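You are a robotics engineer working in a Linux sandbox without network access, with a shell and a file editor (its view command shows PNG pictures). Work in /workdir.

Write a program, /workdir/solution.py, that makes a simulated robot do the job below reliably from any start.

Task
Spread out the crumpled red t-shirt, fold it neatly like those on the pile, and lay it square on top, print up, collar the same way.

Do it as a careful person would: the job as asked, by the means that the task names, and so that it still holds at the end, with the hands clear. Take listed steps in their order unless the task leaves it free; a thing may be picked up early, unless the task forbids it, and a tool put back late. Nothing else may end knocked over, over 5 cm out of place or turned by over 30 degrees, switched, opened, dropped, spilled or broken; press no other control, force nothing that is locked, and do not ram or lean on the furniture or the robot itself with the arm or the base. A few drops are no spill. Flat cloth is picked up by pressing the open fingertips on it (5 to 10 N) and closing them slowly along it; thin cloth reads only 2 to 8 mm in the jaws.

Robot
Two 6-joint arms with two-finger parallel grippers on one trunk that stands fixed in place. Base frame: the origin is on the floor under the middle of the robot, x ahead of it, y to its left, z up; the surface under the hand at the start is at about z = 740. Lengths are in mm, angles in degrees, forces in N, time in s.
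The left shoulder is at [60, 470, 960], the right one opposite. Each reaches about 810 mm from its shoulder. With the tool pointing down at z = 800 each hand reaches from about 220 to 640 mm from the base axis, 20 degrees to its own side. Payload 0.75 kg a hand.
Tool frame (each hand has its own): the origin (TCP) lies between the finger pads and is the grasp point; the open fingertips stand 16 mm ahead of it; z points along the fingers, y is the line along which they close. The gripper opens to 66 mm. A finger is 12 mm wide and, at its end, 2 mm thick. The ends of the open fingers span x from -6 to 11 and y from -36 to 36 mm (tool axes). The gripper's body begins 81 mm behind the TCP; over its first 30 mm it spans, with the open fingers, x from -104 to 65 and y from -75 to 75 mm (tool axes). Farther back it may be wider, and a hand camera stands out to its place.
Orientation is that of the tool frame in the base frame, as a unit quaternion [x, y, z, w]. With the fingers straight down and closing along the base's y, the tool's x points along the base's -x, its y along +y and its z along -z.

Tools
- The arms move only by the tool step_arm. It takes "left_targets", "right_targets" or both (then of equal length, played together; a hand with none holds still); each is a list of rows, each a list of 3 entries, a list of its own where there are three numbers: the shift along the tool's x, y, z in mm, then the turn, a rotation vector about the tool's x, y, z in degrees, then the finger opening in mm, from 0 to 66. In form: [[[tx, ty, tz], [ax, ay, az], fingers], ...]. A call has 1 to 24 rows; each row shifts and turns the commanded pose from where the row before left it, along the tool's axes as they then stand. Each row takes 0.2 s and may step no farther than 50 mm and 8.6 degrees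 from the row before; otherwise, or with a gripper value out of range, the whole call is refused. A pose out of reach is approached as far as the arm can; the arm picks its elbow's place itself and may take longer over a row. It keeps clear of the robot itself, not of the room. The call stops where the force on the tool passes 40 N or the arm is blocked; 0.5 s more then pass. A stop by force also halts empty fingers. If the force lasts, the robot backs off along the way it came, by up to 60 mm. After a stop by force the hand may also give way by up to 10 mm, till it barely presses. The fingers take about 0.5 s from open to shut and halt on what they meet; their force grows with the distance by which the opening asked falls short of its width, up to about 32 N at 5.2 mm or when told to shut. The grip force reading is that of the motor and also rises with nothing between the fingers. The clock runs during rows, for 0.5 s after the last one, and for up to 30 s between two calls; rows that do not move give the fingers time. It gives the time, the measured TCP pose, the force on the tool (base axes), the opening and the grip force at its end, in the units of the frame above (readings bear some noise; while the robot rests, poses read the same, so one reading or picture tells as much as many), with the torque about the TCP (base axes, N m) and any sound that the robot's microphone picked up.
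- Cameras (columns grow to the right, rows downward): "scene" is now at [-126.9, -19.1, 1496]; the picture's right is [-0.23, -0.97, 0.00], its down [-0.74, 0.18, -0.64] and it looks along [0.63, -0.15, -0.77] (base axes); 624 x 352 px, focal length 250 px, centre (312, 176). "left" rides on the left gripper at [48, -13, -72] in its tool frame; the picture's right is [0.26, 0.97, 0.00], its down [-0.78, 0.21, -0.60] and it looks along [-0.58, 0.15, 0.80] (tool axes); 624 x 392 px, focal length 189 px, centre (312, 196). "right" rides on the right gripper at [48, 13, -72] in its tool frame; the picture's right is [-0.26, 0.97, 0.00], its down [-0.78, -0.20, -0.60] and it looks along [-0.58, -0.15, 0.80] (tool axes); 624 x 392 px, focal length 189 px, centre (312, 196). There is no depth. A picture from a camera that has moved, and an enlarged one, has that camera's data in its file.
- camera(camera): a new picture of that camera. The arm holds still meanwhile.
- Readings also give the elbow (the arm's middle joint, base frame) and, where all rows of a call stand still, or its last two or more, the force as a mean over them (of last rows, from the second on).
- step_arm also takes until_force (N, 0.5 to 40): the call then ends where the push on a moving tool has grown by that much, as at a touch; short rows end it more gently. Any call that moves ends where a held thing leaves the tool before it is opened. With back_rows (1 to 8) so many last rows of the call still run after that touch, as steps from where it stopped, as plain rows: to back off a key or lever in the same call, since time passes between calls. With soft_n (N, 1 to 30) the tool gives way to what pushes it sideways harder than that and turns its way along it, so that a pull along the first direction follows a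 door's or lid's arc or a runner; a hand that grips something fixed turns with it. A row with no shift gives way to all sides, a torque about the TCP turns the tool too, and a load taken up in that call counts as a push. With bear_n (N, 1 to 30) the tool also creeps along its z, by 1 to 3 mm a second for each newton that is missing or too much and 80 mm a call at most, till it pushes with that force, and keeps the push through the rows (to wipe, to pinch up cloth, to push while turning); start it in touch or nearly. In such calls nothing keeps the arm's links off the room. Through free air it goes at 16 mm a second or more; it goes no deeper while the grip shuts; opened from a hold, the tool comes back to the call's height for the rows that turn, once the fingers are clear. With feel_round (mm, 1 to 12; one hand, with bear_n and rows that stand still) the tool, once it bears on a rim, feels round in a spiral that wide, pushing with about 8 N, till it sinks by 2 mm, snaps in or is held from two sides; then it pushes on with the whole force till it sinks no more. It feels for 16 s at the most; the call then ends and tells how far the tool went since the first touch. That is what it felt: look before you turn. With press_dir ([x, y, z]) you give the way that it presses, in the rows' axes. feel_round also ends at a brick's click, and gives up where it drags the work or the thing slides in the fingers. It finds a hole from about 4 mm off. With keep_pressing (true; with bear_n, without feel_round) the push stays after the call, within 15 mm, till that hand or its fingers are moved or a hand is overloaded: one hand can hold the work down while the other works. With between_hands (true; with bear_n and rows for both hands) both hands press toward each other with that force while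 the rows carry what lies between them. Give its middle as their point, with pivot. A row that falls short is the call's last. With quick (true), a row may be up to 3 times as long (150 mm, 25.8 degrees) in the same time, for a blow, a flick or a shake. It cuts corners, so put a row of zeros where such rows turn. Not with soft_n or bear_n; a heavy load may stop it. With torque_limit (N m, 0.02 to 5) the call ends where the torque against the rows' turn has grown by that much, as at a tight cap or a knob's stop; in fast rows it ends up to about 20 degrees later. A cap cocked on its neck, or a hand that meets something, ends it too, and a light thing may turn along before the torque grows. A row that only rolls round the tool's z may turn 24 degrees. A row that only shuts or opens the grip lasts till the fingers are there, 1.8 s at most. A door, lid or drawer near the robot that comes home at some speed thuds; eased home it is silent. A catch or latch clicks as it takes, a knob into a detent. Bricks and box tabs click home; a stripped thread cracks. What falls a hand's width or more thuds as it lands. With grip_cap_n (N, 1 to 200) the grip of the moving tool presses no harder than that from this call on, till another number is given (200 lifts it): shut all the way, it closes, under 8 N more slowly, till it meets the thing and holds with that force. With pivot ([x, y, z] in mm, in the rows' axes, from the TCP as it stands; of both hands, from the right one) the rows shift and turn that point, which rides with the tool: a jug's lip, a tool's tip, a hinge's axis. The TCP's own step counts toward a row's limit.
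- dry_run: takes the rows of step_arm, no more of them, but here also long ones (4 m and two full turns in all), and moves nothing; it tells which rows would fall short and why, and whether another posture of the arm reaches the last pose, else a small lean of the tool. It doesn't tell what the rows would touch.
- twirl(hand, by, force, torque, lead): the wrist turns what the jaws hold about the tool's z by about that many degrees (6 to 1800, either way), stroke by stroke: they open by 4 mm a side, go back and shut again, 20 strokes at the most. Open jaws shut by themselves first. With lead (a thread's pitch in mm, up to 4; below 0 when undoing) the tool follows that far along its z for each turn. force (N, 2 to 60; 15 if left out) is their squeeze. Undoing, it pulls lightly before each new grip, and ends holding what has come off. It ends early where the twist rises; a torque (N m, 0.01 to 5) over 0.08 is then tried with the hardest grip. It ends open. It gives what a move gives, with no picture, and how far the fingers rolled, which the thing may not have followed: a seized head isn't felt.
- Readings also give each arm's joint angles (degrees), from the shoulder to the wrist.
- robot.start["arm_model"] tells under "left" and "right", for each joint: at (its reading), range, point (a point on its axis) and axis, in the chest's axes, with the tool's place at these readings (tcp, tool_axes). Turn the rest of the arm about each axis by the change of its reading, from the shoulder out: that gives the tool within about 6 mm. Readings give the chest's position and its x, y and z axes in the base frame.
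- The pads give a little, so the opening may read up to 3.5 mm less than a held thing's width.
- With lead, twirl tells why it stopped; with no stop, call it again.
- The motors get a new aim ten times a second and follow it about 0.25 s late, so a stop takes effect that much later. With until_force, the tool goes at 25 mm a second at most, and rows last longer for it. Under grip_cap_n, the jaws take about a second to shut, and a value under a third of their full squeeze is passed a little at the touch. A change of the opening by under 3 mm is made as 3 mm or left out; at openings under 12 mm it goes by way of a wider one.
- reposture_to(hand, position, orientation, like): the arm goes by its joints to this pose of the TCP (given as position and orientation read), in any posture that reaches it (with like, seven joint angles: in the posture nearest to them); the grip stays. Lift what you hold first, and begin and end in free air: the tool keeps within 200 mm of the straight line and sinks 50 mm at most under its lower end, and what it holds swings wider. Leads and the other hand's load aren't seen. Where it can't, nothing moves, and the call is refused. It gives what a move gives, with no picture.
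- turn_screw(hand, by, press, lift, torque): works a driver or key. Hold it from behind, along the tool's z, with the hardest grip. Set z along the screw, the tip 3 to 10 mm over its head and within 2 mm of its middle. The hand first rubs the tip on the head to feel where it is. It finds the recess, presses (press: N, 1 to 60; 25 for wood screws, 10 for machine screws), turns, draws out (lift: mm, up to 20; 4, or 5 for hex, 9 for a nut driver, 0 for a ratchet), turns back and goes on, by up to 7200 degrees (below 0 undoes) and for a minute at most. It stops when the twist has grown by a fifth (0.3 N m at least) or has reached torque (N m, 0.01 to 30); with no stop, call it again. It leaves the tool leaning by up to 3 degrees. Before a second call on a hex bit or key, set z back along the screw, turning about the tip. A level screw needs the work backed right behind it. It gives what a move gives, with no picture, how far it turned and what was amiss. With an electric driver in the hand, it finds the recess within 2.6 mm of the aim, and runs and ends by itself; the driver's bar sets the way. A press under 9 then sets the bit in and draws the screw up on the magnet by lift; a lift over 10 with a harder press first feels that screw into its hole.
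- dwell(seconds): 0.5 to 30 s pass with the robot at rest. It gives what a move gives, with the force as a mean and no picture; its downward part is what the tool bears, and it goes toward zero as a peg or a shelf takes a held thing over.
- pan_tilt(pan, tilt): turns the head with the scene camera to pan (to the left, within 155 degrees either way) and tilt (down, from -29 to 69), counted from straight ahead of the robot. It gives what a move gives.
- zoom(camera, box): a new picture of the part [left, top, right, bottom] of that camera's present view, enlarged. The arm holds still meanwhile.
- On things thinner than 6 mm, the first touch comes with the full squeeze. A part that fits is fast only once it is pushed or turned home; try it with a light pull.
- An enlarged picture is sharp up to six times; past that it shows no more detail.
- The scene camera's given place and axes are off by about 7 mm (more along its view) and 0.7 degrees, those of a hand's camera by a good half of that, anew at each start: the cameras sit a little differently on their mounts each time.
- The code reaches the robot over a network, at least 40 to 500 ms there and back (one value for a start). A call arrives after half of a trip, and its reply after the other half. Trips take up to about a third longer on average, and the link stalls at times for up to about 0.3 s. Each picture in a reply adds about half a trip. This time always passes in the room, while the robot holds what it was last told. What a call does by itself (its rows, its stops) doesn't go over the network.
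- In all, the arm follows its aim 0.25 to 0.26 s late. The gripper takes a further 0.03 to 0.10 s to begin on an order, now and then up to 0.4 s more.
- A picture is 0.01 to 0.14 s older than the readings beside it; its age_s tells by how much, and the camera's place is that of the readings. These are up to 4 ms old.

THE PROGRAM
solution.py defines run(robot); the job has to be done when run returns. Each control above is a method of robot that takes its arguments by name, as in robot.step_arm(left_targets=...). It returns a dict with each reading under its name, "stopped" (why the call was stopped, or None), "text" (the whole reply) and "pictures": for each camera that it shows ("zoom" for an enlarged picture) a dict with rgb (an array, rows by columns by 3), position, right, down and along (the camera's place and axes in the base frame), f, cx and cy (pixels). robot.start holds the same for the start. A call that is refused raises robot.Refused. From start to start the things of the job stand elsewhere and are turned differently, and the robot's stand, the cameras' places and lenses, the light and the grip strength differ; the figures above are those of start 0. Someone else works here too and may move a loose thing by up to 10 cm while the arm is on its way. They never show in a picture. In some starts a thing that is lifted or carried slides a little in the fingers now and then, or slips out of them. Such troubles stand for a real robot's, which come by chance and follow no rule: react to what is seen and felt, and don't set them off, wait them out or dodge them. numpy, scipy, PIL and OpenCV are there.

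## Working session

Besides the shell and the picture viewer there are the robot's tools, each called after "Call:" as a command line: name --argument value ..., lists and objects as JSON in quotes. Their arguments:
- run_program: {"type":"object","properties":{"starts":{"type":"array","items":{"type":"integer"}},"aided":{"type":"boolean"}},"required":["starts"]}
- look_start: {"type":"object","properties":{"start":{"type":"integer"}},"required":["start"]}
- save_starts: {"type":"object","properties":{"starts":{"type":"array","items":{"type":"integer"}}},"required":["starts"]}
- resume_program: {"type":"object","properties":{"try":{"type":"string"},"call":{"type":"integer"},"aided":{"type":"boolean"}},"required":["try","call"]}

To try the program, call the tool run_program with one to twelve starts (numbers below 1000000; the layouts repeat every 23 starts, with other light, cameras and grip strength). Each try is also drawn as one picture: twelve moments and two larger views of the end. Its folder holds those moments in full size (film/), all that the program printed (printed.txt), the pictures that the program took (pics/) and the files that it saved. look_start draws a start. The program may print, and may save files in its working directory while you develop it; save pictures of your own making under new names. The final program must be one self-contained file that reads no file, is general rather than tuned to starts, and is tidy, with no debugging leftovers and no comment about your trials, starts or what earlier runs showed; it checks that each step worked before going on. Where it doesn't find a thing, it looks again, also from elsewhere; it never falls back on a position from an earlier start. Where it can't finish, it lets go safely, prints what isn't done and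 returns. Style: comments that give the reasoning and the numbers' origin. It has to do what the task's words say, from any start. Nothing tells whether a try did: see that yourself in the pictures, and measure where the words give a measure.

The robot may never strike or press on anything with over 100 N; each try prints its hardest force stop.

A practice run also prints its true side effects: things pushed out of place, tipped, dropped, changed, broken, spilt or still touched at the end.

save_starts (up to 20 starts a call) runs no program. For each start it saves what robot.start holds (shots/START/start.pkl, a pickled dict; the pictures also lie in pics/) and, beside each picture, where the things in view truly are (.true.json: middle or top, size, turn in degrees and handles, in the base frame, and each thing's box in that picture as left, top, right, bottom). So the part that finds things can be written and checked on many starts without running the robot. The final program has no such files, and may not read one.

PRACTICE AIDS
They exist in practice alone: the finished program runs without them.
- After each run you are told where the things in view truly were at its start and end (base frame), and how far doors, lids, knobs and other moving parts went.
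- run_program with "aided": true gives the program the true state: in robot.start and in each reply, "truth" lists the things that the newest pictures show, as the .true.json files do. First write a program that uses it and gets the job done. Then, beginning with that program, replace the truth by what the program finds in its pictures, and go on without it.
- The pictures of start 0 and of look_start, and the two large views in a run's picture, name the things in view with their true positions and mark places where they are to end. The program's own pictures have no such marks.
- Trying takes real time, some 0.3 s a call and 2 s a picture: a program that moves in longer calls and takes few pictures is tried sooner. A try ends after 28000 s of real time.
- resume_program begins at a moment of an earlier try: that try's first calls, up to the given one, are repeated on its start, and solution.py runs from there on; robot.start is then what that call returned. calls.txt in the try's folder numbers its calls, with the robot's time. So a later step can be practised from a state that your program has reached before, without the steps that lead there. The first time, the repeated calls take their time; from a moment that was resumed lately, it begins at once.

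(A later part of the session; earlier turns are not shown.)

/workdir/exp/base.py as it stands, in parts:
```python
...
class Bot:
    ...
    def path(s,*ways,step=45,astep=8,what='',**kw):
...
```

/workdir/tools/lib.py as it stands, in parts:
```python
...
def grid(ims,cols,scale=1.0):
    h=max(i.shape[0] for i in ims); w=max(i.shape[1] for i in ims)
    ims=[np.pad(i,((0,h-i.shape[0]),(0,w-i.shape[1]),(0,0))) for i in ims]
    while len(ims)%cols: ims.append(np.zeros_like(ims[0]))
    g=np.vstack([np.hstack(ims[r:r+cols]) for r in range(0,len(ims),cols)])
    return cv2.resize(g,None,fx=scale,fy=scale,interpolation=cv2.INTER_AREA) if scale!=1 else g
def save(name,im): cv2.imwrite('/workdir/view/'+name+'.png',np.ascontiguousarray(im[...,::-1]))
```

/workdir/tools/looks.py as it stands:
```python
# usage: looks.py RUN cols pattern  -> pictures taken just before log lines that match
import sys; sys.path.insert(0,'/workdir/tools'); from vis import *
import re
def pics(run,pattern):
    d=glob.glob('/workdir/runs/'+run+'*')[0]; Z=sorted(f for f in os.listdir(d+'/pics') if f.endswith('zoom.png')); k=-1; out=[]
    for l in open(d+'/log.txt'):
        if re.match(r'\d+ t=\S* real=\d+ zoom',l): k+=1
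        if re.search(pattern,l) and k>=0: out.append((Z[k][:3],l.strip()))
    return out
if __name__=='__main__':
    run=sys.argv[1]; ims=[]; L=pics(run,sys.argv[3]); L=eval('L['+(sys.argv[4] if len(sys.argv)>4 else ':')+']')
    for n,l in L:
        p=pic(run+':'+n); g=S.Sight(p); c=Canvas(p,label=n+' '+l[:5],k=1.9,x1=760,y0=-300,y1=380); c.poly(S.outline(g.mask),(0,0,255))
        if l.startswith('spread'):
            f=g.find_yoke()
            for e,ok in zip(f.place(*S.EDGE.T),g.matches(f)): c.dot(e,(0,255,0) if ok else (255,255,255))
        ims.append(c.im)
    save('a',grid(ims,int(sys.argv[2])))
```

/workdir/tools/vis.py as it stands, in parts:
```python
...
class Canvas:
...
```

```bash
cd /workdir && cat tools/vis.py; python tools/looks.py 038_start4 3 '^spread' && cp view/a.png view/b.png && python tools/looks.py 038_start14 3 '^spread'; grep -v "truth\|^[0-9]* t=" runs/038_start4/log.txt | cut -c1-200; echo; grep -v "truth\|^[0-9]* t=" runs/038_start14/log.txt | cut -c1-200
```

```text
import sys; sys.path.insert(0,'/workdir/tools'); sys.path.insert(0,'/workdir')
from lib import load,grid,save,glob,np,cv2
import time,types,os,pickle
S=types.ModuleType('S'); exec(''.join(open(f).read() for f in sorted(glob.glob('/workdir/src/[a-c]_*.py'))),S.__dict__)
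def pic(a,fix=None):
    f=glob.glob('/workdir/runs/'+a.replace(':','*/pics/')+'*.png')[0]; d=load(f); st=os.path.dirname(f)+'/../state.pkl'
    if fix is None and os.path.exists(st): fix=S.Rot.from_rotvec(pickle.load(open(st,'rb'))['fix'])
    return S.Picture(d) if fix is None else S.Picture(d,fix)
class Canvas:
    def __init__(s,p,z=744,x0=200,x1=740,y0=-280,y1=400,k=1.25,label=''):
        s.x1,s.y1,s.k=x1,y1,k
        X,Y=np.meshgrid(np.arange(x1,x0,-k),np.arange(y1,y0,-k),indexing='ij'); s.im=p.sample(np.dstack([X,Y,X*0+z]))
        for x in range(-1000,1000,50):
            for y in range(-1000,1000,50): s.dot([x,y],(0,255,255),2 if x%100==0 and y%100==0 else 1)
        for x in range(300,800,100): cv2.putText(s.im,str(x),(1,s.px([x,0])[1]+4),0,.4,(255,255,255),1)
        for y in range(-500,600,100): cv2.putText(s.im,str(y),(s.px([0,y])[0]-12,s.im.shape[0]-3),0,.4,(255,255,255),1)
        cv2.putText(s.im,label,(30,14),0,.5,(255,255,0),1)
    def px(s,p): return (int(round((s.y1-p[1])/s.k)),int(round((s.x1-p[0])/s.k)))
    def dot(s,p,c=(255,255,255),r=1): cv2.circle(s.im,s.px(p),r,c,-1)
    def poly(s,P,c=(255,255,255)): cv2.polylines(s.im,[np.array([s.px(p) for p in P])],True,c,1)
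def yoke(p,label='',**k):
    t=time.time(); g=S.Sight(p); t1=time.time(); f=g.find_yoke(); m=g.matches(f)
    print(label,'%.2f %.2f s'%(t1-t,time.time()-t1),f.origin.round(),round(f.heading),'yoke %.2f neck %.2f all %.2f'%(m[S.YOKE].mean(),m[S.NECK].mean(),m.mean()),'print',S.area(g.printed),'area',S.area(g.mask))
    c=Canvas(p,label=label,**k); c.poly(S.outline(g.mask),(0,0,255))
    for e,ok in zip(f.place(*S.EDGE.T),m): c.dot(e,(0,255,0) if ok else (255,255,255))
    return c.im
if __name__=='__main__':
    save('a',grid([yoke(pic(a),a) for a in sys.argv[2:]],int(sys.argv[1])))
calibrated 4 [0.1  0.32 0.08] {'left': array([ 4., -4.,  0.]), 'right': array([-3.,  4.,  0.])}
pile at [ 421. -287.] 2
pile [ 421.13575392 -286.71015852] 2.2453643083572388 near 236.0
pile at [ 421. -287.] 2
pile at [ 429. -358.] 8
spread [686. -10.] 148 yoke 0.21 neck 0.7 area 0.35 print 0.0
span 418.6753744068799 sag 74.14829321056959 slack 35.01818495266949
span 450.19174086428245 sag 55.45147766981813 slack 18.2136696976459
spread [763. 165.] -134 yoke 0.49 neck 0.8 area 0.65 print 0.0
spread [666.  18.] 171 yoke 0.62 neck 0.95 area 0.94 print 0.0
line [663.  36.] 173.6 u -177.0 255.0 v 428.0 wide 314.0
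spread [653.  24.] -172 yoke 0.53 neck 0.72 area 0.99 print 0.0
line [651.  34.] -171.8 u -205.0 248.0 v 439.0 wide 319.0
line [651.  34.] -171.9 u -204.0 248.0 v 439.0 wide 320.0
fold at -96.70641833452831 226.50000000000014 more 29.412836669056617
fold at -82.4999999999999 90.5000000000001 more 2.0
   widths [(20, -101, 101), (75, -121, 140), (130, -75, 94), (185, -77, 78), (240, -72, 77), (295, -81, 84), (350, -95, 83), (405, -49, 79)]
strip [627.  32.] -170.3 length 420.0 top 98.0 all 152.0
hem left 137.43846667634887 56.19922600686171
hem right 151.60130602240866 50.90679761806096
SETBACK tuck_hem a move ended early: out of reach
   widths [(20, -104, 91), (75, -100, 103), (130, -77, 83), (185, -77, 78), (240, -71, 78), (295, -76, 85), (350, -89, 87), (405, -56, 86)]
strip [631.  26.] -172.2 length 421.0 top 92.0 all 118.0
hem left 104.03583615877392 20.635632953603448
hem right 117.52306353300555 39.06533635241068
SETBACK tuck_hem a move ended early: out of reach
   widths [(20, -100, 94), (75, -97, 106), (130, -75, 86), (185, -75, 79), (240, -70, 79), (295, -76, 85), (350, -90, 87), (405, -57, 85)]
strip [630.  30.] -171.4 length 422.0 top 93.0 all 121.0
hem left 100.49210064870785 19.31811548837922
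hem right 120.80758729282573 40.635904233459236
   widths [(20, -78, 85), (75, -83, 79), (130, -72, 82), (185, -76, 84), (240, -72, 83), (295, -75, 87), (350, -91, 86), (405, -58, 86)]
strip [636.  26.] -172.2 length 426.0 top 93.0 all 93.0
hem left 87.29677631592898 36.05144619628783
hem right 88.00810658942598 23.877784892481706
   widths [(20, -79, 85), (75, -83, 80), (130, -73, 82), (185, -76, 84), (240, -72, 83), (295, -75, 87), (350, -91, 85), (405, -59, 86)]
strip [636.  27.] -172.0 length 426.0 top 93.0 all 93.0
demand the sides are not folded in neatly True
    !! None ["left hand out of reach, approached as far as the arm can: row 2 (row 2: the arm would meet the robot's body; short by 14.0 mm and 0.0 degrees)"]
SETBACK fold_in_half a move ended early: out of reach
    !! stopped in row 1 (right hand): the held thing left the tool; the commanded pose is now the measured one ['stopped in row 1 (right hand): the held thing left the tool; the commanded pose is now 
   widths [(20, -82, 86), (75, -83, 80), (130, -73, 82), (185, -77, 84), (240, -71, 84), (295, -77, 86), (350, -93, 88), (405, -59, 86)]
strip [635.  27.] -171.8 length 427.0 top 96.0 all 96.0
demand the sides are not folded in neatly True
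    !! None ["left hand out of reach, approached as far as the arm can: row 2 (row 2: the arm would meet the robot's body; short by 17.0 mm and 0.0 degrees)"]
SETBACK fold_in_half a move ended early: out of reach
    !! stopped in row 2 (right hand): the held thing left the tool; the commanded pose is now the measured one ['stopped in row 2 (right hand): the held thing left the tool; the commanded pose is now 
   widths [(20, -89, 90), (75, -86, 82), (130, -72, 82), (185, -74, 85), (240, -70, 82), (295, -76, 87), (350, -93, 87), (405, -62, 85)]
strip [632.  30.] -170.5 length 428.0 top 96.0 all 97.0
demand the sides are not folded in neatly True
    !! None ["left hand out of reach, approached as far as the arm can: row 2 (row 2: the arm would meet the robot's body; short by 10.0 mm and 0.0 degrees)"]
SETBACK fold_in_half a move ended early: out of reach
   widths [(20, -88, 88), (75, -86, 81), (130, -73, 82), (185, -74, 83), (240, -71, 82), (295, -76, 87), (350, -93, 87), (405, -64, 86)]
strip [633.  30.] -170.7 length 428.0 top 96.0 all 97.0
demand the sides are not folded in neatly True
SETBACK fold_in_half a hand does not reach the place to pinch
pile at [ 431. -362.] 10
spread [648. -38.] -179 yoke 0.26 neck 0.9 area 0.47 print 0.0
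span 433.55027424374555 sag 38.4891526454212 slack 9.111837523013046
spread [709. 182.] -136 yoke 0.72 neck 1.0 area 0.68 print 0.0

calibrated 4 [0.12 0.4  0.1 ] {'left': array([-12.,   2.,   0.]), 'right': array([13., -3.,  0.])}
pile at [ 456. -328.] 1
pile [ 455.51075371 -328.47109905] 1.0 near 276.0
pile at [ 456. -328.] 1
pile at [ 455. -349.] 1
spread [777.  91.] 177 yoke 0.23 neck 0.7 area 0.36 print 0.0
span 427.66741241315606 sag 83.22914519490132 slack 43.1930072064624
span 466.54111889897223 sag 48.52413773307467 slack 13.45843183580583
spread [714. 199.] -121 yoke 0.51 neck 0.85 area 0.68 print 0.0
spread [ 565. -182.] 112 yoke 0.28 neck 0.8 area 0.85 print 0.0
span 413.5597734860059 sag 37.056810251253864 slack 8.85455033128458
spread [ 749. -137.] 153 yoke 0.43 neck 0.65 area 0.67 print 0.0
spread [701.  -2.] 178 yoke 0.41 neck 0.65 area 0.96 print 0.0
line [699.   9.] 169.7 u -222.0 239.0 v 432.0 wide 311.0
line [698.  11.] 171.3 u -228.0 232.0 v 431.0 wide 311.0
fold at -109.57752055450433 191.99443971128653 more 55.155041109008664
fold at 3.8444952010362126e-14 3.8444952010362126e-14 more -10.0
   widths [(20, -129, 63), (75, -118, 112), (130, -103, 97), (185, -89, 71), (240, -84, 74), (295, -84, 82), (350, -81, 85), (405, -76, 73)]
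strip [678. -20.] 166.5 length 425.0 top 88.0 all 132.0
hem left 132.20424060376442 -3.098113443182473
hem right 119.64326777613702 43.214223172836704
   widths [(20, -77, 61), (75, -89, 93), (130, -95, 92), (185, -92, 82), (240, -87, 76), (295, -85, 81), (350, -84, 85), (405, -79, 81)]
strip [686. -21.] 166.8 length 433.0 top 89.0 all 96.0
hem left 88.89806472396158 72.11977664404408
hem right 93.98955837435345 72.46229299207457
   widths [(20, -77, 68), (75, -90, 93), (130, -96, 92), (185, -91, 82), (240, -87, 77), (295, -84, 82), (350, -83, 85), (405, -78, 81)]
strip [685. -21.] 166.7 length 432.0 top 89.0 all 96.0
demand the sides are not folded in neatly True
    !! stopped in row 1 (left hand): the held thing left the tool; the commanded pose is now the measured one ['stopped in row 1 (left hand): the held thing left the tool; the commanded pose is now th
SETBACK fold_in_half a move ended early: stopped in row 1 (left hand): the held thing left the tool; the commanded pose is now the measured one
   widths [(20, -77, 66), (75, -90, 94), (130, -96, 92), (185, -91, 80), (240, -87, 77), (295, -86, 82), (350, -87, 86), (405, -78, 84)]
strip [685. -21.] 166.7 length 434.0 top 89.0 all 96.0
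demand the sides are not folded in neatly True
length 413.5 back 79.94694585341972 hem [566.26135267  -4.44839201] end [591.07806412 -10.31190912]
rolled 66 -220.99999999999994
rolled 34 -214.99999999999997
rolled 13 -204.99999999999994
rolled 0 -196.0
packet [512.  11.] -25.3 [197. 224.] out 8.743611279261131 print 3468.0
demand the packet is not neat True
pile at [ 456. -349.] 1
```

View /workdir/view/b.png

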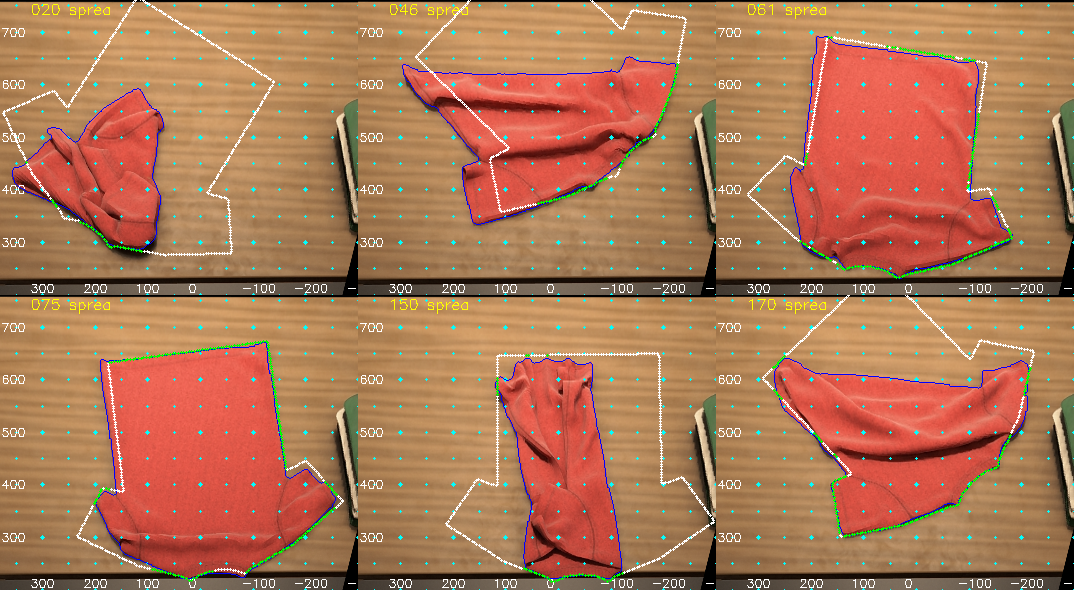

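View /workdir/view/a.png

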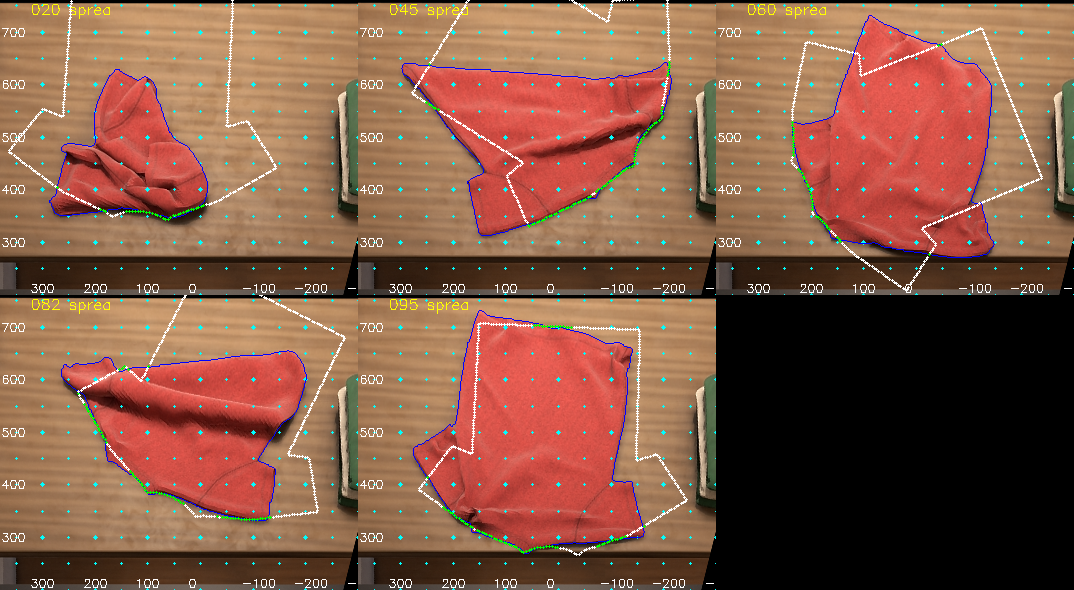

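```bash
cd /workdir; python tools/looks.py 038_start4 3 '^strip' 0:6 && cp view/a.png view/b.png && python tools/looks.py 038_start14 3 '^strip|^length|^rolled 0|^packet' 0:9; cat tools/log.sh; cat tools/multi.py; cat tools/fake.py | head -60; cat /tmp/t.py
```

```text
#!/bin/bash
# usage: log.sh run [from]
awk -v f=${2:-0} '/^[0-9]+ t=/{n=$1} n>=f' /workdir/runs/$1*/log.txt | sed 's/ corners.*//; s/step_arm //' | grep -v "zoom zoom" | awk '!(/truth/ && $0==p){print} /truth/{p=$0}' | cut -c1-230
import sys; sys.path.insert(0,'/workdir/tools')
from lib import *
# usage: multi.py cols scale RUN:from[:to] ...
ims=[]
for a in sys.argv[3:]:
    r,lo,hi=(a.split(':')+['999'])[:3]
    for f in sorted(glob.glob(f'/workdir/runs/{r}*/pics/*.png')):
        n=int(os.path.basename(f).split('_')[0])
        if int(lo)<=n<=int(hi) and n>0:
            im=cv2.imread(f)[...,::-1].copy(); cv2.putText(im,f'{r}:{n}',(4,20),0,0.7,(255,255,0),2); ims.append(im)
save('a',grid(ims,int(sys.argv[1]),float(sys.argv[2]))); print(len(ims))
import sys,pickle,json,numpy as np,os
sys.path.insert(0,'/workdir')
from scipy.spatial.transform import Rotation as Rot
import solution
class Refused(Exception): pass
class Fake:
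    Refused=Refused
    def __init__(s,i):
        s.start=pickle.load(open(f'/workdir/shots/{i}/start.pkl','rb')); s.r=dict(s.start); s.k=0
    def step_arm(s,**kw):
        s.r=dict(s.r)
        for h in ('left','right'):
            for t,a,g in kw.get(h+'_targets',[]):
                assert np.linalg.norm(t)<=50 and np.linalg.norm(a)<=8.6,(t,a)
                R=Rot.from_quat(s.r[h+'_orientation']); s.r[h+'_position']=(np.array(s.r[h+'_position'])+R.apply(t)).tolist(); R=R*Rot.from_rotvec(a,degrees=True); s.r[h+'_orientation']=R.as_quat().tolist(); s.r[h+'_finger_gap']=max(g,2.3)
                sp=solution.spare_reach(h,np.array(s.r[h+'_position'])+R.apply(solution.TIP),R)
                if sp<3: print('reach',h,np.round(s.r[h+'_position']),round(sp))
        s.r['clock']=round(s.r['clock']+.7+.2*max(len(v) for k,v in kw.items() if 'targets' in k),1)
        return s.r
    def pan_tilt(s,**k): return s.r
    def camera(s,**k): return {'pictures':s.start['pictures']}
    def zoom(s,**k): return {'pictures':{'zoom':s.start['pictures']['scene']}}
os.makedirs('/tmp/fake',exist_ok=True); os.chdir('/tmp/fake'); open('log.txt','w')
solution.run(Fake(int(sys.argv[1])))
import sys; sys.argv=['x','0']; sys.path.insert(0,'/workdir/tools')
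exec(open('/workdir/tools/fake.py').read().replace("solution.run(Fake(int(sys.argv[1])))",""))
S=solution; from lib import load; import glob
def P(a): return load(glob.glob('/workdir/runs/'+a.replace(':','*/pics/')+'*.png')[0])
class F(Fake):
    def zoom(s,**k): return {'pictures':{'zoom':s.pic}}
    def step_arm(s,**k):
        r=Fake.step_arm(s,**k)
        for h in S.HANDS: r[h+'_contact_force']=[0,0,8 if r[h+'_position'][2]<765 else 0]; r[h+'_grip_force']=30*(r[h+'_finger_gap']<3)
        return r
f=F(0); f.pic=P('031:059'); j=S.Job(S.Spy(f)); j.near=278; j.middle=10; j.turn_head(); j.step_aside()
g=j.find_shirt(); fr=g.find_yoke(); print(fr.origin,fr.heading,j.lies_flat(g,fr,False),j.lies_flat(g,fr))
j.lay_by_shoulders(g,fr); j.fold_sleeves(); f.pic=P('031:079'); j.tuck_hem(); f.pic=P('031:090'); j.fold_in_half()
print(open('log.txt').read())
```

View /workdir/view/b.png

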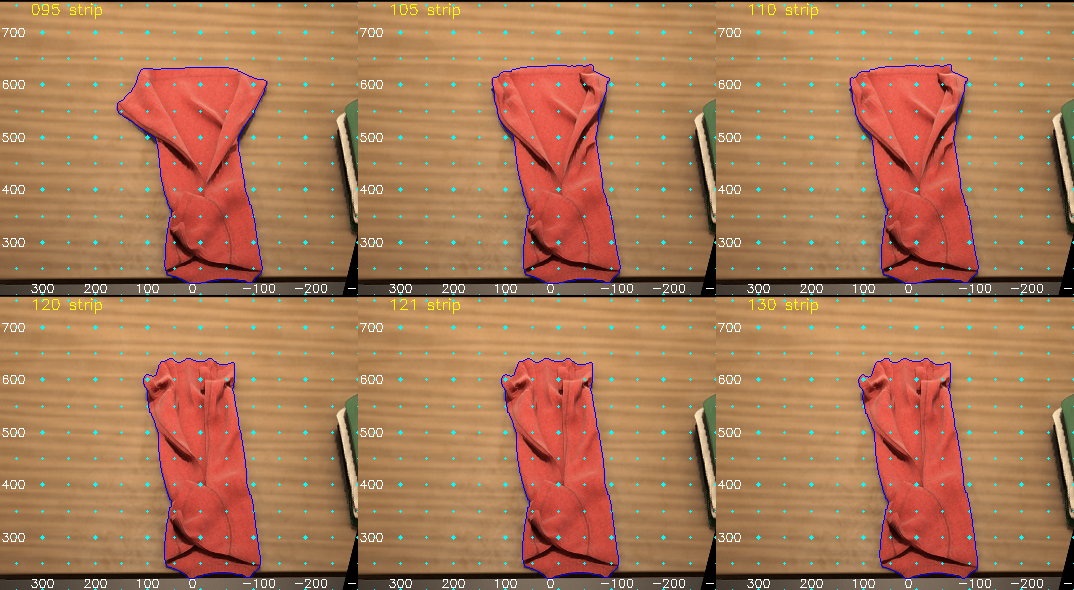

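View /workdir/view/a.png

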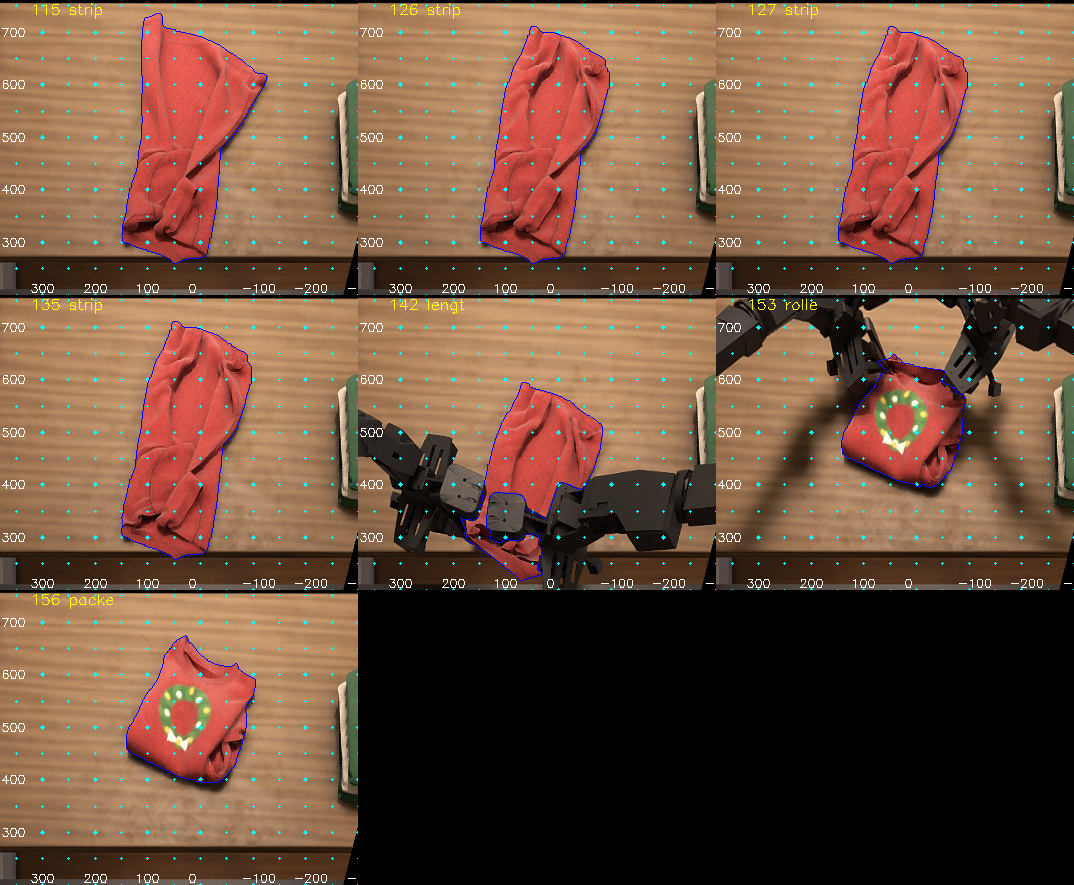

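```bash
cd /workdir && ls runs/031_start0/pics runs/028_start0/pics runs/026_start0/pics runs/023_start0/pics runs/020_start0/pics | tr '\n' ' '; echo; grep -v "truth\|^[0-9]* t=" runs/031_start0/log.txt | cut -c1-200; diff <(sed -n '/def turn_over/,/def let_go/p;/def fold_sleeves/,/def fold_in_half/p' exp/c_job_031.py) /dev/null | cut -c1-190
```

```text
runs/020_start0/pics: 059_zoom.json 059_zoom.png 062_zoom.json 062_zoom.png 070_zoom.json 070_zoom.png 075_zoom.json 075_zoom.png 076_zoom.json 076_zoom.png 079_zoom.json 079_zoom.png 087_zoom.json 087_zoom.png 089_zoom.json 089_zoom.png 094_zoom.json 094_zoom.png 096_zoom.json 096_zoom.png 099_zoom.json 099_zoom.png 102_zoom.json 102_zoom.png  runs/023_start0/pics: 059_zoom.json 059_zoom.png 062_zoom.json 062_zoom.png 067_zoom.json 067_zoom.png 069_zoom.json 069_zoom.png 073_zoom.json 073_zoom.png 076_zoom.json 076_zoom.png 078_zoom.json 078_zoom.png 082_zoom.json 082_zoom.png 083_zoom.json 083_zoom.png 085_zoom.json 085_zoom.png 098_zoom.json 098_zoom.png 099_zoom.json 099_zoom.png 102_zoom.json 102_zoom.png 106_zoom.json 106_zoom.png 109_zoom.json 109_zoom.png 111_zoom.json 111_zoom.png 115_zoom.json 115_zoom.png  runs/026_start0/pics: 059_zoom.json 059_zoom.png 062_zoom.json 062_zoom.png 067_zoom.json 067_zoom.png 074_zoom.json 074_zoom.png 079_zoom.json 079_zoom.png 081_zoom.json 081_zoom.png 087_zoom.json 087_zoom.png 091_zoom.json 091_zoom.png 093_zoom.json 093_zoom.png 105_zoom.json 105_zoom.png 106_zoom.json 106_zoom.png 109_zoom.json 109_zoom.png 113_zoom.json 113_zoom.png 115_zoom.json 115_zoom.png 118_zoom.json 118_zoom.png 121_zoom.json 121_zoom.png 126_zoom.json 126_zoom.png  runs/028_start0/pics: 059_zoom.json 059_zoom.png 062_zoom.json 062_zoom.png 067_zoom.json 067_zoom.png 074_zoom.json 074_zoom.png 079_zoom.json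 079_zoom.png 081_zoom.json 081_zoom.png 090_zoom.json 090_zoom.png 092_zoom.json 092_zoom.png 100_zoom.json 100_zoom.png 102_zoom.json 102_zoom.png 107_zoom.json 107_zoom.png 109_zoom.json 109_zoom.png 117_zoom.json 117_zoom.png 118_zoom.json 118_zoom.png 120_zoom.json 120_zoom.png 125_zoom.json 125_zoom.png 127_zoom.json 127_zoom.png 132_zoom.json 132_zoom.png 137_zoom.json 137_zoom.png  runs/031_start0/pics: 059_zoom.json 059_zoom.png 062_zoom.json 062_zoom.png 067_zoom.json 067_zoom.png 074_zoom.json 074_zoom.png 079_zoom.json 079_zoom.png 081_zoom.json 081_zoom.png 090_zoom.json 090_zoom.png 092_zoom.json 092_zoom.png 098_zoom.json 098_zoom.png 112_zoom.json 112_zoom.png 113_zoom.json 113_zoom.png 115_zoom.json 115_zoom.png 118_left.json 118_left.png 119_right.json 119_right.png 120_zoom.json 120_zoom.png 123_zoom.json 123_zoom.png 126_zoom.json 126_zoom.png 130_zoom.json 130_zoom.png 132_zoom.json 132_zoom.png 135_zoom.json 135_zoom.png 
frame [644.80585573  35.60206685] -176.62517432368182
fold at 88.49999999999999 more 6.999999999999972
   widths [(20, -104, 151), (75, 0, 158), (130, 0, 159), (185, -94, 160), (240, -91, 164), (295, -88, 229), (350, -90, 227), (405, -79, 103)]
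fold at 113.00000000000004 more 56.000000000000085
   widths [(20, 0, 0), (75, 0, 0), (130, 0, 0), (185, 0, 0), (240, 0, 108), (295, -86, 109), (350, -88, 114), (405, -81, 99)]
   widths [(20, -98, 107), (75, -100, 100), (130, -94, 93), (185, -91, 89), (240, -89, 86), (295, -89, 88), (350, -90, 92), (405, 0, 54)]
hem left 101.00920297770955 42.60756164628867
hem right 108.9333906734233 1.0851897121697
   widths [(20, -87, 76), (75, -89, 84), (130, -89, 90), (185, -87, 92), (240, -87, 90), (295, -89, 90), (350, -91, 92), (405, 0, 54)]
height 124.79365686650385 hem [615.95405128  32.43573557] end 365.4999999999999
pile [ 357.18297232 -236.6960698 ] 13.494616508483887
sides [np.float64(90.5), np.float64(-89.0)] tail 138.99999999999997 lead 78.08911919891568
at [array([263., 309., -51.]), array([149., 290., -50.])]
at [array([290., 206., 164.]), array([166., 179., 166.])]
at [array([ 61., -95., 141.]), array([-62., -94., 145.])]
at [array([62., 32., 48.]), array([-60.,  33.,  47.])]
at [array([59., 33., 19.]), array([-62.,  38.,  18.])]
1,201d0
<     def turn_over(self, paths, drop):
<         """Carry each hand's pinch along an arc from one point to another, ending drop above the table."""
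<         def at(hand, angle):
<             (begin, end), part = paths[hand], (1 - np.cos(angle)) / 2
<             # Flatter than a half circle, so that the flap never gets taut and pulls at the rest.
<             height = max(12 + 0.28 * np.linalg.norm(end - begin), 38) * np.sin(angle) + drop * angle / np.pi
<             return Goal(vec(begin + part * (end - begin), TABLE + height), self.arms.asked[hand].rot)
< 
<         self.carry(*({hand: at(hand, angle) for hand in paths} for angle in np.linspace(0, np.pi, 7)[1:]), step=35)
< 
<     def wipe_off(self, wipes):
<         """Let go on the move: the cloth's end stands upright in the jaws, and the trailing finger lays it flat."""
<         tips = {hand: self.arms.asked[hand].tip for hand in wipes}
<         self.arms.move(*({hand: Goal(tips[hand] + vec(part * wipes[hand], up), gap=24) for hand in wipes}
<                          for part, up in ((0.05, 0), (0.2, 0), (0.55, 0), (1, 0), (1.1, 40))))
<         self.step_aside(*wipes)
< 
<     def fold_sleeves(self, sight, frame):
<     def fold_sleeves(self, sight, frame):
<         signs = {hand: np.sign(frame.axes[0, 1]) * SIDE[hand] for hand in HANDS}
<         signs = {hand: np.sign(frame.axes[0, 1]) * SIDE[hand] for hand in HANDS}
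<         edge = frame.local(outline(sight.mask))
<         edge = frame.local(outline(sight.mask))
<         tips = {hand: edge[np.argmax(edge @ [signs[hand], 0.15])] - [20 * signs[hand], 3] for hand in HANDS}
<         tips = {hand: edge[np.argmax(edge @ [signs[hand], 0.15])] - [20 * signs[hand], 3] for hand in HANDS}
<         self.pinch({hand: on_table(hand, frame.place(*tips[hand]), frame.heading) for hand in HANDS}, 40, sight)
<         self.pinch({hand: on_table(hand, frame.place(*tips[hand]), frame.heading) for hand in HANDS}, 40, sight)
<         for hand, drop in zip(HANDS, (8, 15)):
<         for hand, drop in zip(HANDS, (8, 15)):
<             (u, v), outward = tips[hand], signs[hand] * frame.axes[0]
<             (u, v), outward = tips[hand], signs[hand] * frame.axes[0]
<             self.turn_over({hand: (frame.place(u, v), frame.place(signs[hand] * (2 * FOLD + 35) - u, v + 24))}, drop + 14)
<             self.turn_over({hand: (frame.place(u, v), frame.place(signs[hand] * (2 * FOLD + 35) - u, v + 24))}, drop + 14)
<             sight = self.look(TABLE + 8)
<             sight = self.look(TABLE + 8)
<             fold = np.median([(sight.edge(frame.place(0, each), outward) - frame.origin) @ outward for each in range(330, 385, 10)])
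<             fold = np.median([(sight.edge(frame.place(0, each), outward) - frame.origin) @ outward for each in range(330, 385, 10)])
<             more = np.clip(2 * (fold - FOLD), 0, 70)
<             more = np.clip(2 * (fold - FOLD), 0, 70)
<             LOG('fold at', fold, 'more', more); strip(sight,frame)
<             LOG('fold at', fold, 'more', more); strip(sight,frame)
<             self.carry({hand: Goal(self.arms.asked[hand].tip + vec(-more * outward + 4 * frame.axes[1], -14))}, step=25)
<             self.carry({hand: Goal(self.arms.asked[hand].tip + vec(-more * outward + 4 * frame.axes[1], -14))}, step=25)
<             self.wipe_off({hand: -45 * outward})
<             self.wipe_off({hand: -45 * outward})
< 
< 
<     def tuck_hem(self, sight, frame):
<     def tuck_hem(self, sight, frame):
<         """The sleeves' pull fades toward the hem and leaves it too wide: draw its flaps further in."""
<         """The sleeves' pull fades toward the hem and leaves it too wide: draw its flaps further in."""
<         picks, paths, wipes = {}, {}, {}
<         picks, paths, wipes = {}, {}, {}
<         edge = frame.local(outline(sight.mask))
<         edge = frame.local(outline(sight.mask))
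<         edge = edge[edge[:, 1] < 75]
<         edge = edge[edge[:, 1] < 75]
<         for hand in HANDS:
<         for hand in HANDS:
<             sign = np.sign(frame.axes[0, 1]) * SIDE[hand]
<             sign = np.sign(frame.axes[0, 1]) * SIDE[hand]
<             width, v = edge[np.argmax(sign * edge[:, 0])] * [sign, 1]
<             width, v = edge[np.argmax(sign * edge[:, 0])] * [sign, 1]
<             LOG('hem', hand, width, v)
<             LOG('hem', hand, width, v)
<             if width > 122:       # the corner has not come over: take it from the table
<             if width > 122:       # the corner has not come over: take it from the table
<                 v = max(v, 22)
<                 v = max(v, 22)
<                 begin, end, yaw, wipe = (width - 16, v), (48, v + 5), frame.heading, 22
<                 begin, end, yaw, wipe = (width - 16, v), (48, v + 5), frame.heading, 22
<             elif width > 101:     # a narrow flap lies on top: take it by its middle
<             elif width > 101:     # a narrow flap lies on top: take it by its middle
<                 u = width - 0.6 * (HEM[0] - width)
<                 u = width - 0.6 * (HEM[0] - width)
<                 begin, end, yaw, wipe = (u, 42), (max(u - 2 * (width - 84), 22), 42), frame.heading + 90, 0
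<                 begin, end, yaw, wipe = (u, 42), (max(u - 2 * (width - 84), 22), 42), frame.heading + 90, 0
<             else:
<             else:
<                 continue
<                 continue
<             paths[hand] = [frame.place(sign * u, v) for u, v in (begin, end)]
<             paths[hand] = [frame.place(sign * u, v) for u, v in (begin, end)]
<             picks[hand], wipes[hand] = on_table(hand, paths[hand][0], yaw), -sign * wipe * frame.axes[0]
<             picks[hand], wipes[hand] = on_table(hand, paths[hand][0], yaw), -sign * wipe * frame.axes[0]
<         if picks:
<         if picks:
<             self.pinch(picks, 30, sight=sight)
<             self.pinch(picks, 30, sight=sight)
<             self.turn_over(paths, 12)
<             self.turn_over(paths, 12)
<             self.wipe_off(wipes)
<             self.wipe_off(wipes)
<         return bool(picks)
<         return bool(picks)
< 
< 
<     def corners(self, sight, frame, v, way, inset):
<     def corners(self, sight, frame, v, way, inset):
<         """For each hand a point inside the corner of a folded shirt's end, which lies from v along way (1 or -1)."""
<         """For each hand a point inside the corner of a folded shirt's end, which lies from v along way (1 or -1)."""
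<         points = {}
<         points = {}
<         for hand in HANDS:
<         for hand in HANDS:
<             sign = np.sign(frame.axes[0, 1]) * SIDE[hand]
<             sign = np.sign(frame.axes[0, 1]) * SIDE[hand]
<             side = np.median([frame.local(sight.edge(frame.place(0, v + way * each), sign * frame.axes[0]))[0] for each in range(0, 50, 10)])
<             side = np.median([frame.local(sight.edge(frame.place(0, v + way * each), sign * frame.axes[0]))[0] for each in range(0, 50, 10)])
<             points[hand] = sight.edge(frame.place(side - 20 * sign, v), way * frame.axes[1]) - inset * way * frame.axes[1]
<             points[hand] = sight.edge(frame.place(side - 20 * sign, v), way * frame.axes[1]) - inset * way * frame.axes[1]
<         return points
<         return points
< 
< 
<     def abreast(self, frame, span, v, z, yaw=90, leans=(22, 22)):
<     def abreast(self, frame, span, v, z, yaw=90, leans=(22, 22)):
<         """Both hands side by side over a frame that heads away from the robot."""
<         """Both hands side by side over a frame that heads away from the robot."""
<         return {hand: in_air(hand, vec(frame.place(SIDE[hand] * span / 2, v), z), frame.heading - yaw * SIDE[hand],
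<         return {hand: in_air(hand, vec(frame.place(SIDE[hand] * span / 2, v), z), frame.heading - yaw * SIDE[hand],
<                              lean=lean, toward=frame.heading - 0.8 * yaw * SIDE[hand]) for hand, lean in zip(HANDS, leans)}
<                              lean=lean, toward=frame.heading - 0.8 * yaw * SIDE[hand]) for hand, lean in zip(HANDS, leans)}
< 
< 
<     def steer(self, *ways, step=35):
<     def steer(self, *ways, step=35):
<         """Carry through the ways one by one, each time allowing for the lag that the last one ended with."""
<         """Carry through the ways one by one, each time allowing for the lag that the last one ended with."""
<         for way in ways:
<         for way in ways:
<             self.carry({hand: goal._replace(tip=goal.tip - np.clip(self.arms.lag(hand), -25, 25)) for hand, goal in way.items()},
<             self.carry({hand: goal._replace(tip=goal.tip - np.clip(self.arms.lag(hand), -25, 25)) for hand, goal in way.items()},
<                        step=step)
<                        step=step)
< 
< 
<     def fold_in_half(self, sight, frame):
<     def fold_in_half(self, sight, frame):
<         """Bring the shoulders over onto the hem; gives the frame of the hem's middle, heading away from the robot."""
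<         points = self.corners(sight, frame, 335, 1, 17)
<         self.pinch({hand: on_table(hand, points[hand], frame.heading - 110 * SIDE[hand], 22) for hand in HANDS}, 38, sight)
<         span = np.linalg.norm(points[LEFT] - points[RIGHT])
<         here = Frame((points[LEFT] + points[RIGHT]) / 2, frame.heading + 180)
<         # Raising the shoulders draws the hem into reach, by about half of the height beyond the first 25 mm.
<         height = np.clip(25 + 2 * (frame.origin[0] - 595), 70, 160)
<         self.carry(self.abreast(here, span - 16, 0, TABLE + height, 100))
<         sight = self.look(TABLE + 6)
<         sides = [sight.edge(frame.place(0, v), sign * frame.axes[0]) for v in (110, 130, 150) for sign in (-1, 1)]
<         hem = sight.edge(np.mean(sides, 0), here.axes[1])
<         end = here.local(hem)[1] + 14
<         LOG('height', height, 'hem', hem, 'end', end)
<         there = Frame(here.place(here.local(hem)[0], 0), here.heading)
<         self.steer(*(self.abreast(there, span - 2, part * end, TABLE + up, yaw)
<                      for part, up, yaw in ((0.2, 110, 95), (0.5, 112, 88), (0.77, 85, 78), (0.93, 52, 70), (1, 28, 68))))
<         self.wipe_off({hand: 28 * here.axes[1] for hand in HANDS})
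<         return Frame(hem, here.heading)
< 
<     def lay_on_pile(self, sight, hem):
<         sides = [np.median([hem.local(sight.edge(hem.place(0, v), sign * hem.axes[0]))[0] for v in (-40, -30, -20, -10)]) for sign in (1, -1)]
<         here, pile = Frame(hem.place(np.mean(sides), -22), hem.heading), self.pile
<         tail = -here.local(sight.edge(here.origin, -here.axes[1]))[1]
<         lead = np.percentile(here.local(outline(sight.mask))[:, 1], 90)
<         span = sides[0] - sides[1] - 58
<         LOG('sides', sides, 'tail', tail, 'lead', lead)
< 
<         def at(place, v, z, wider=0):
<             return {hand: Goal(vec(place.place(SIDE[hand] * (span + wider) / 2, v), z),
<                                attitude(place.heading, 32, place.heading - 37 * SIDE[hand])) for hand in HANDS}
< 
<         def snap():
<             SNAP(self,(200,-450,740),(700,200,900))
<             LOG('at', [vec(pile.local(self.arms.tip(h)[:2]), self.arms.tip(h)[2] - PILE_TOP).round() for h in HANDS])
< 
<         self.pinch(at(here, 0, TABLE, 16), 66, sight, inward=8)
<         for h in HANDS: self.robot.camera(camera=h)
<         snap()
<         self.carry(at(here, -10, TABLE + 70), at(here, -70, TABLE + 160), at(here, -110, PILE_TOP + tail + 40), step=30)
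<         snap()
<         end = (tail - lead) / 2
<         self.steer(at(pile, end - tail + 5, PILE_TOP + tail + 35), at(pile, end - tail + 15, PILE_TOP + tail))
<         snap()
<         self.steer(at(pile, end - 0.4 * tail, PILE_TOP + 0.7 * tail), at(pile, end, PILE_TOP + 45), step=25)
<         snap()
<         self.steer(at(pile, end, PILE_TOP + 12), step=20)
<         snap()
<         self.wipe_off({hand: 30 * SIDE[hand] * pile.axes[0] for hand in HANDS})
< 
<     def slide_pile(self, goal):
<         """Push the pile sideways to a frame with both open fingers, low on its bottom shirt."""
<         arms, pile = self.arms, self.pile
<         sign = np.sign(pile.local(goal.origin)[0])
< 
<         def at(frame, clear, z):
<             return Goal(vec(frame.place(-sign * (102 + clear), 0), z), attitude(frame.heading + 90 * sign, 35), 66)
< 
<         arms.move({RIGHT: at(pile, 28, 900)}, {RIGHT: at(pile, 28, TABLE + 32)})
<         z = TABLE + 9 - arms.lag(RIGHT)[2]
<         arms.move({RIGHT: at(pile, 28, z)}, {RIGHT: at(pile, 0, z + 6)}, {RIGHT: at(goal, 0, z + 8)},
<                   {RIGHT: at(goal, 0, z + 8)}, {RIGHT: at(goal, 25, z + 16)}, step=16)
<         arms.move({RIGHT: at(goal, 35, 900)}, {RIGHT: arms.aside(RIGHT)})
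```

```bash
cd /workdir && cat > tools/see.py <<'E'
# usage: see.py cols k RUN:PIC ... [box=x0,x1,y0,y1] [z=..]
import sys; sys.path.insert(0,'/workdir/tools'); from vis import *
A=[a for a in sys.argv[3:] if '=' not in a]; O=dict(a.split('=') for a in sys.argv[3:] if '=' in a)
x0,x1,y0,y1=eval(O.get('box','200,740,-280,330'))
save('a',grid([Canvas(pic(a),z=float(O.get('z',746)),label=a,k=float(sys.argv[2]),x0=x0,x1=x1,y0=y0,y1=y1).im for a in A],int(sys.argv[1])))
E
python tools/see.py 4 1.7 031:059 031:067 031:074 031:079 031:090 031:112 038_start4:075 038_start4:095 box=200,720,-240,300; ls runs/038_start4/pics | grep png | tr '\n' ' '
```

```text
000_left.png 000_right.png 000_scene.png 002_scene.png 004_zoom.png 007_zoom.png 009_zoom.png 012_zoom.png 013_zoom.png 014_zoom.png 019_zoom.png 020_zoom.png 023_zoom.png 029_zoom.png 032_zoom.png 038_zoom.png 040_zoom.png 046_zoom.png 049_zoom.png 054_zoom.png 057_zoom.png 061_zoom.png 063_zoom.png 068_zoom.png 071_zoom.png 075_zoom.png 076_zoom.png 078_zoom.png 083_zoom.png 090_zoom.png 095_zoom.png 097_zoom.png 105_zoom.png 110_zoom.png 113_zoom.png 120_zoom.png 121_zoom.png 123_zoom.png 130_zoom.png 133_zoom.png 139_zoom.png 142_zoom.png 146_zoom.png 149_zoom.png 150_zoom.png 153_zoom.png 158_zoom.png 161_zoom.png 165_zoom.png 170_zoom.png 
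```

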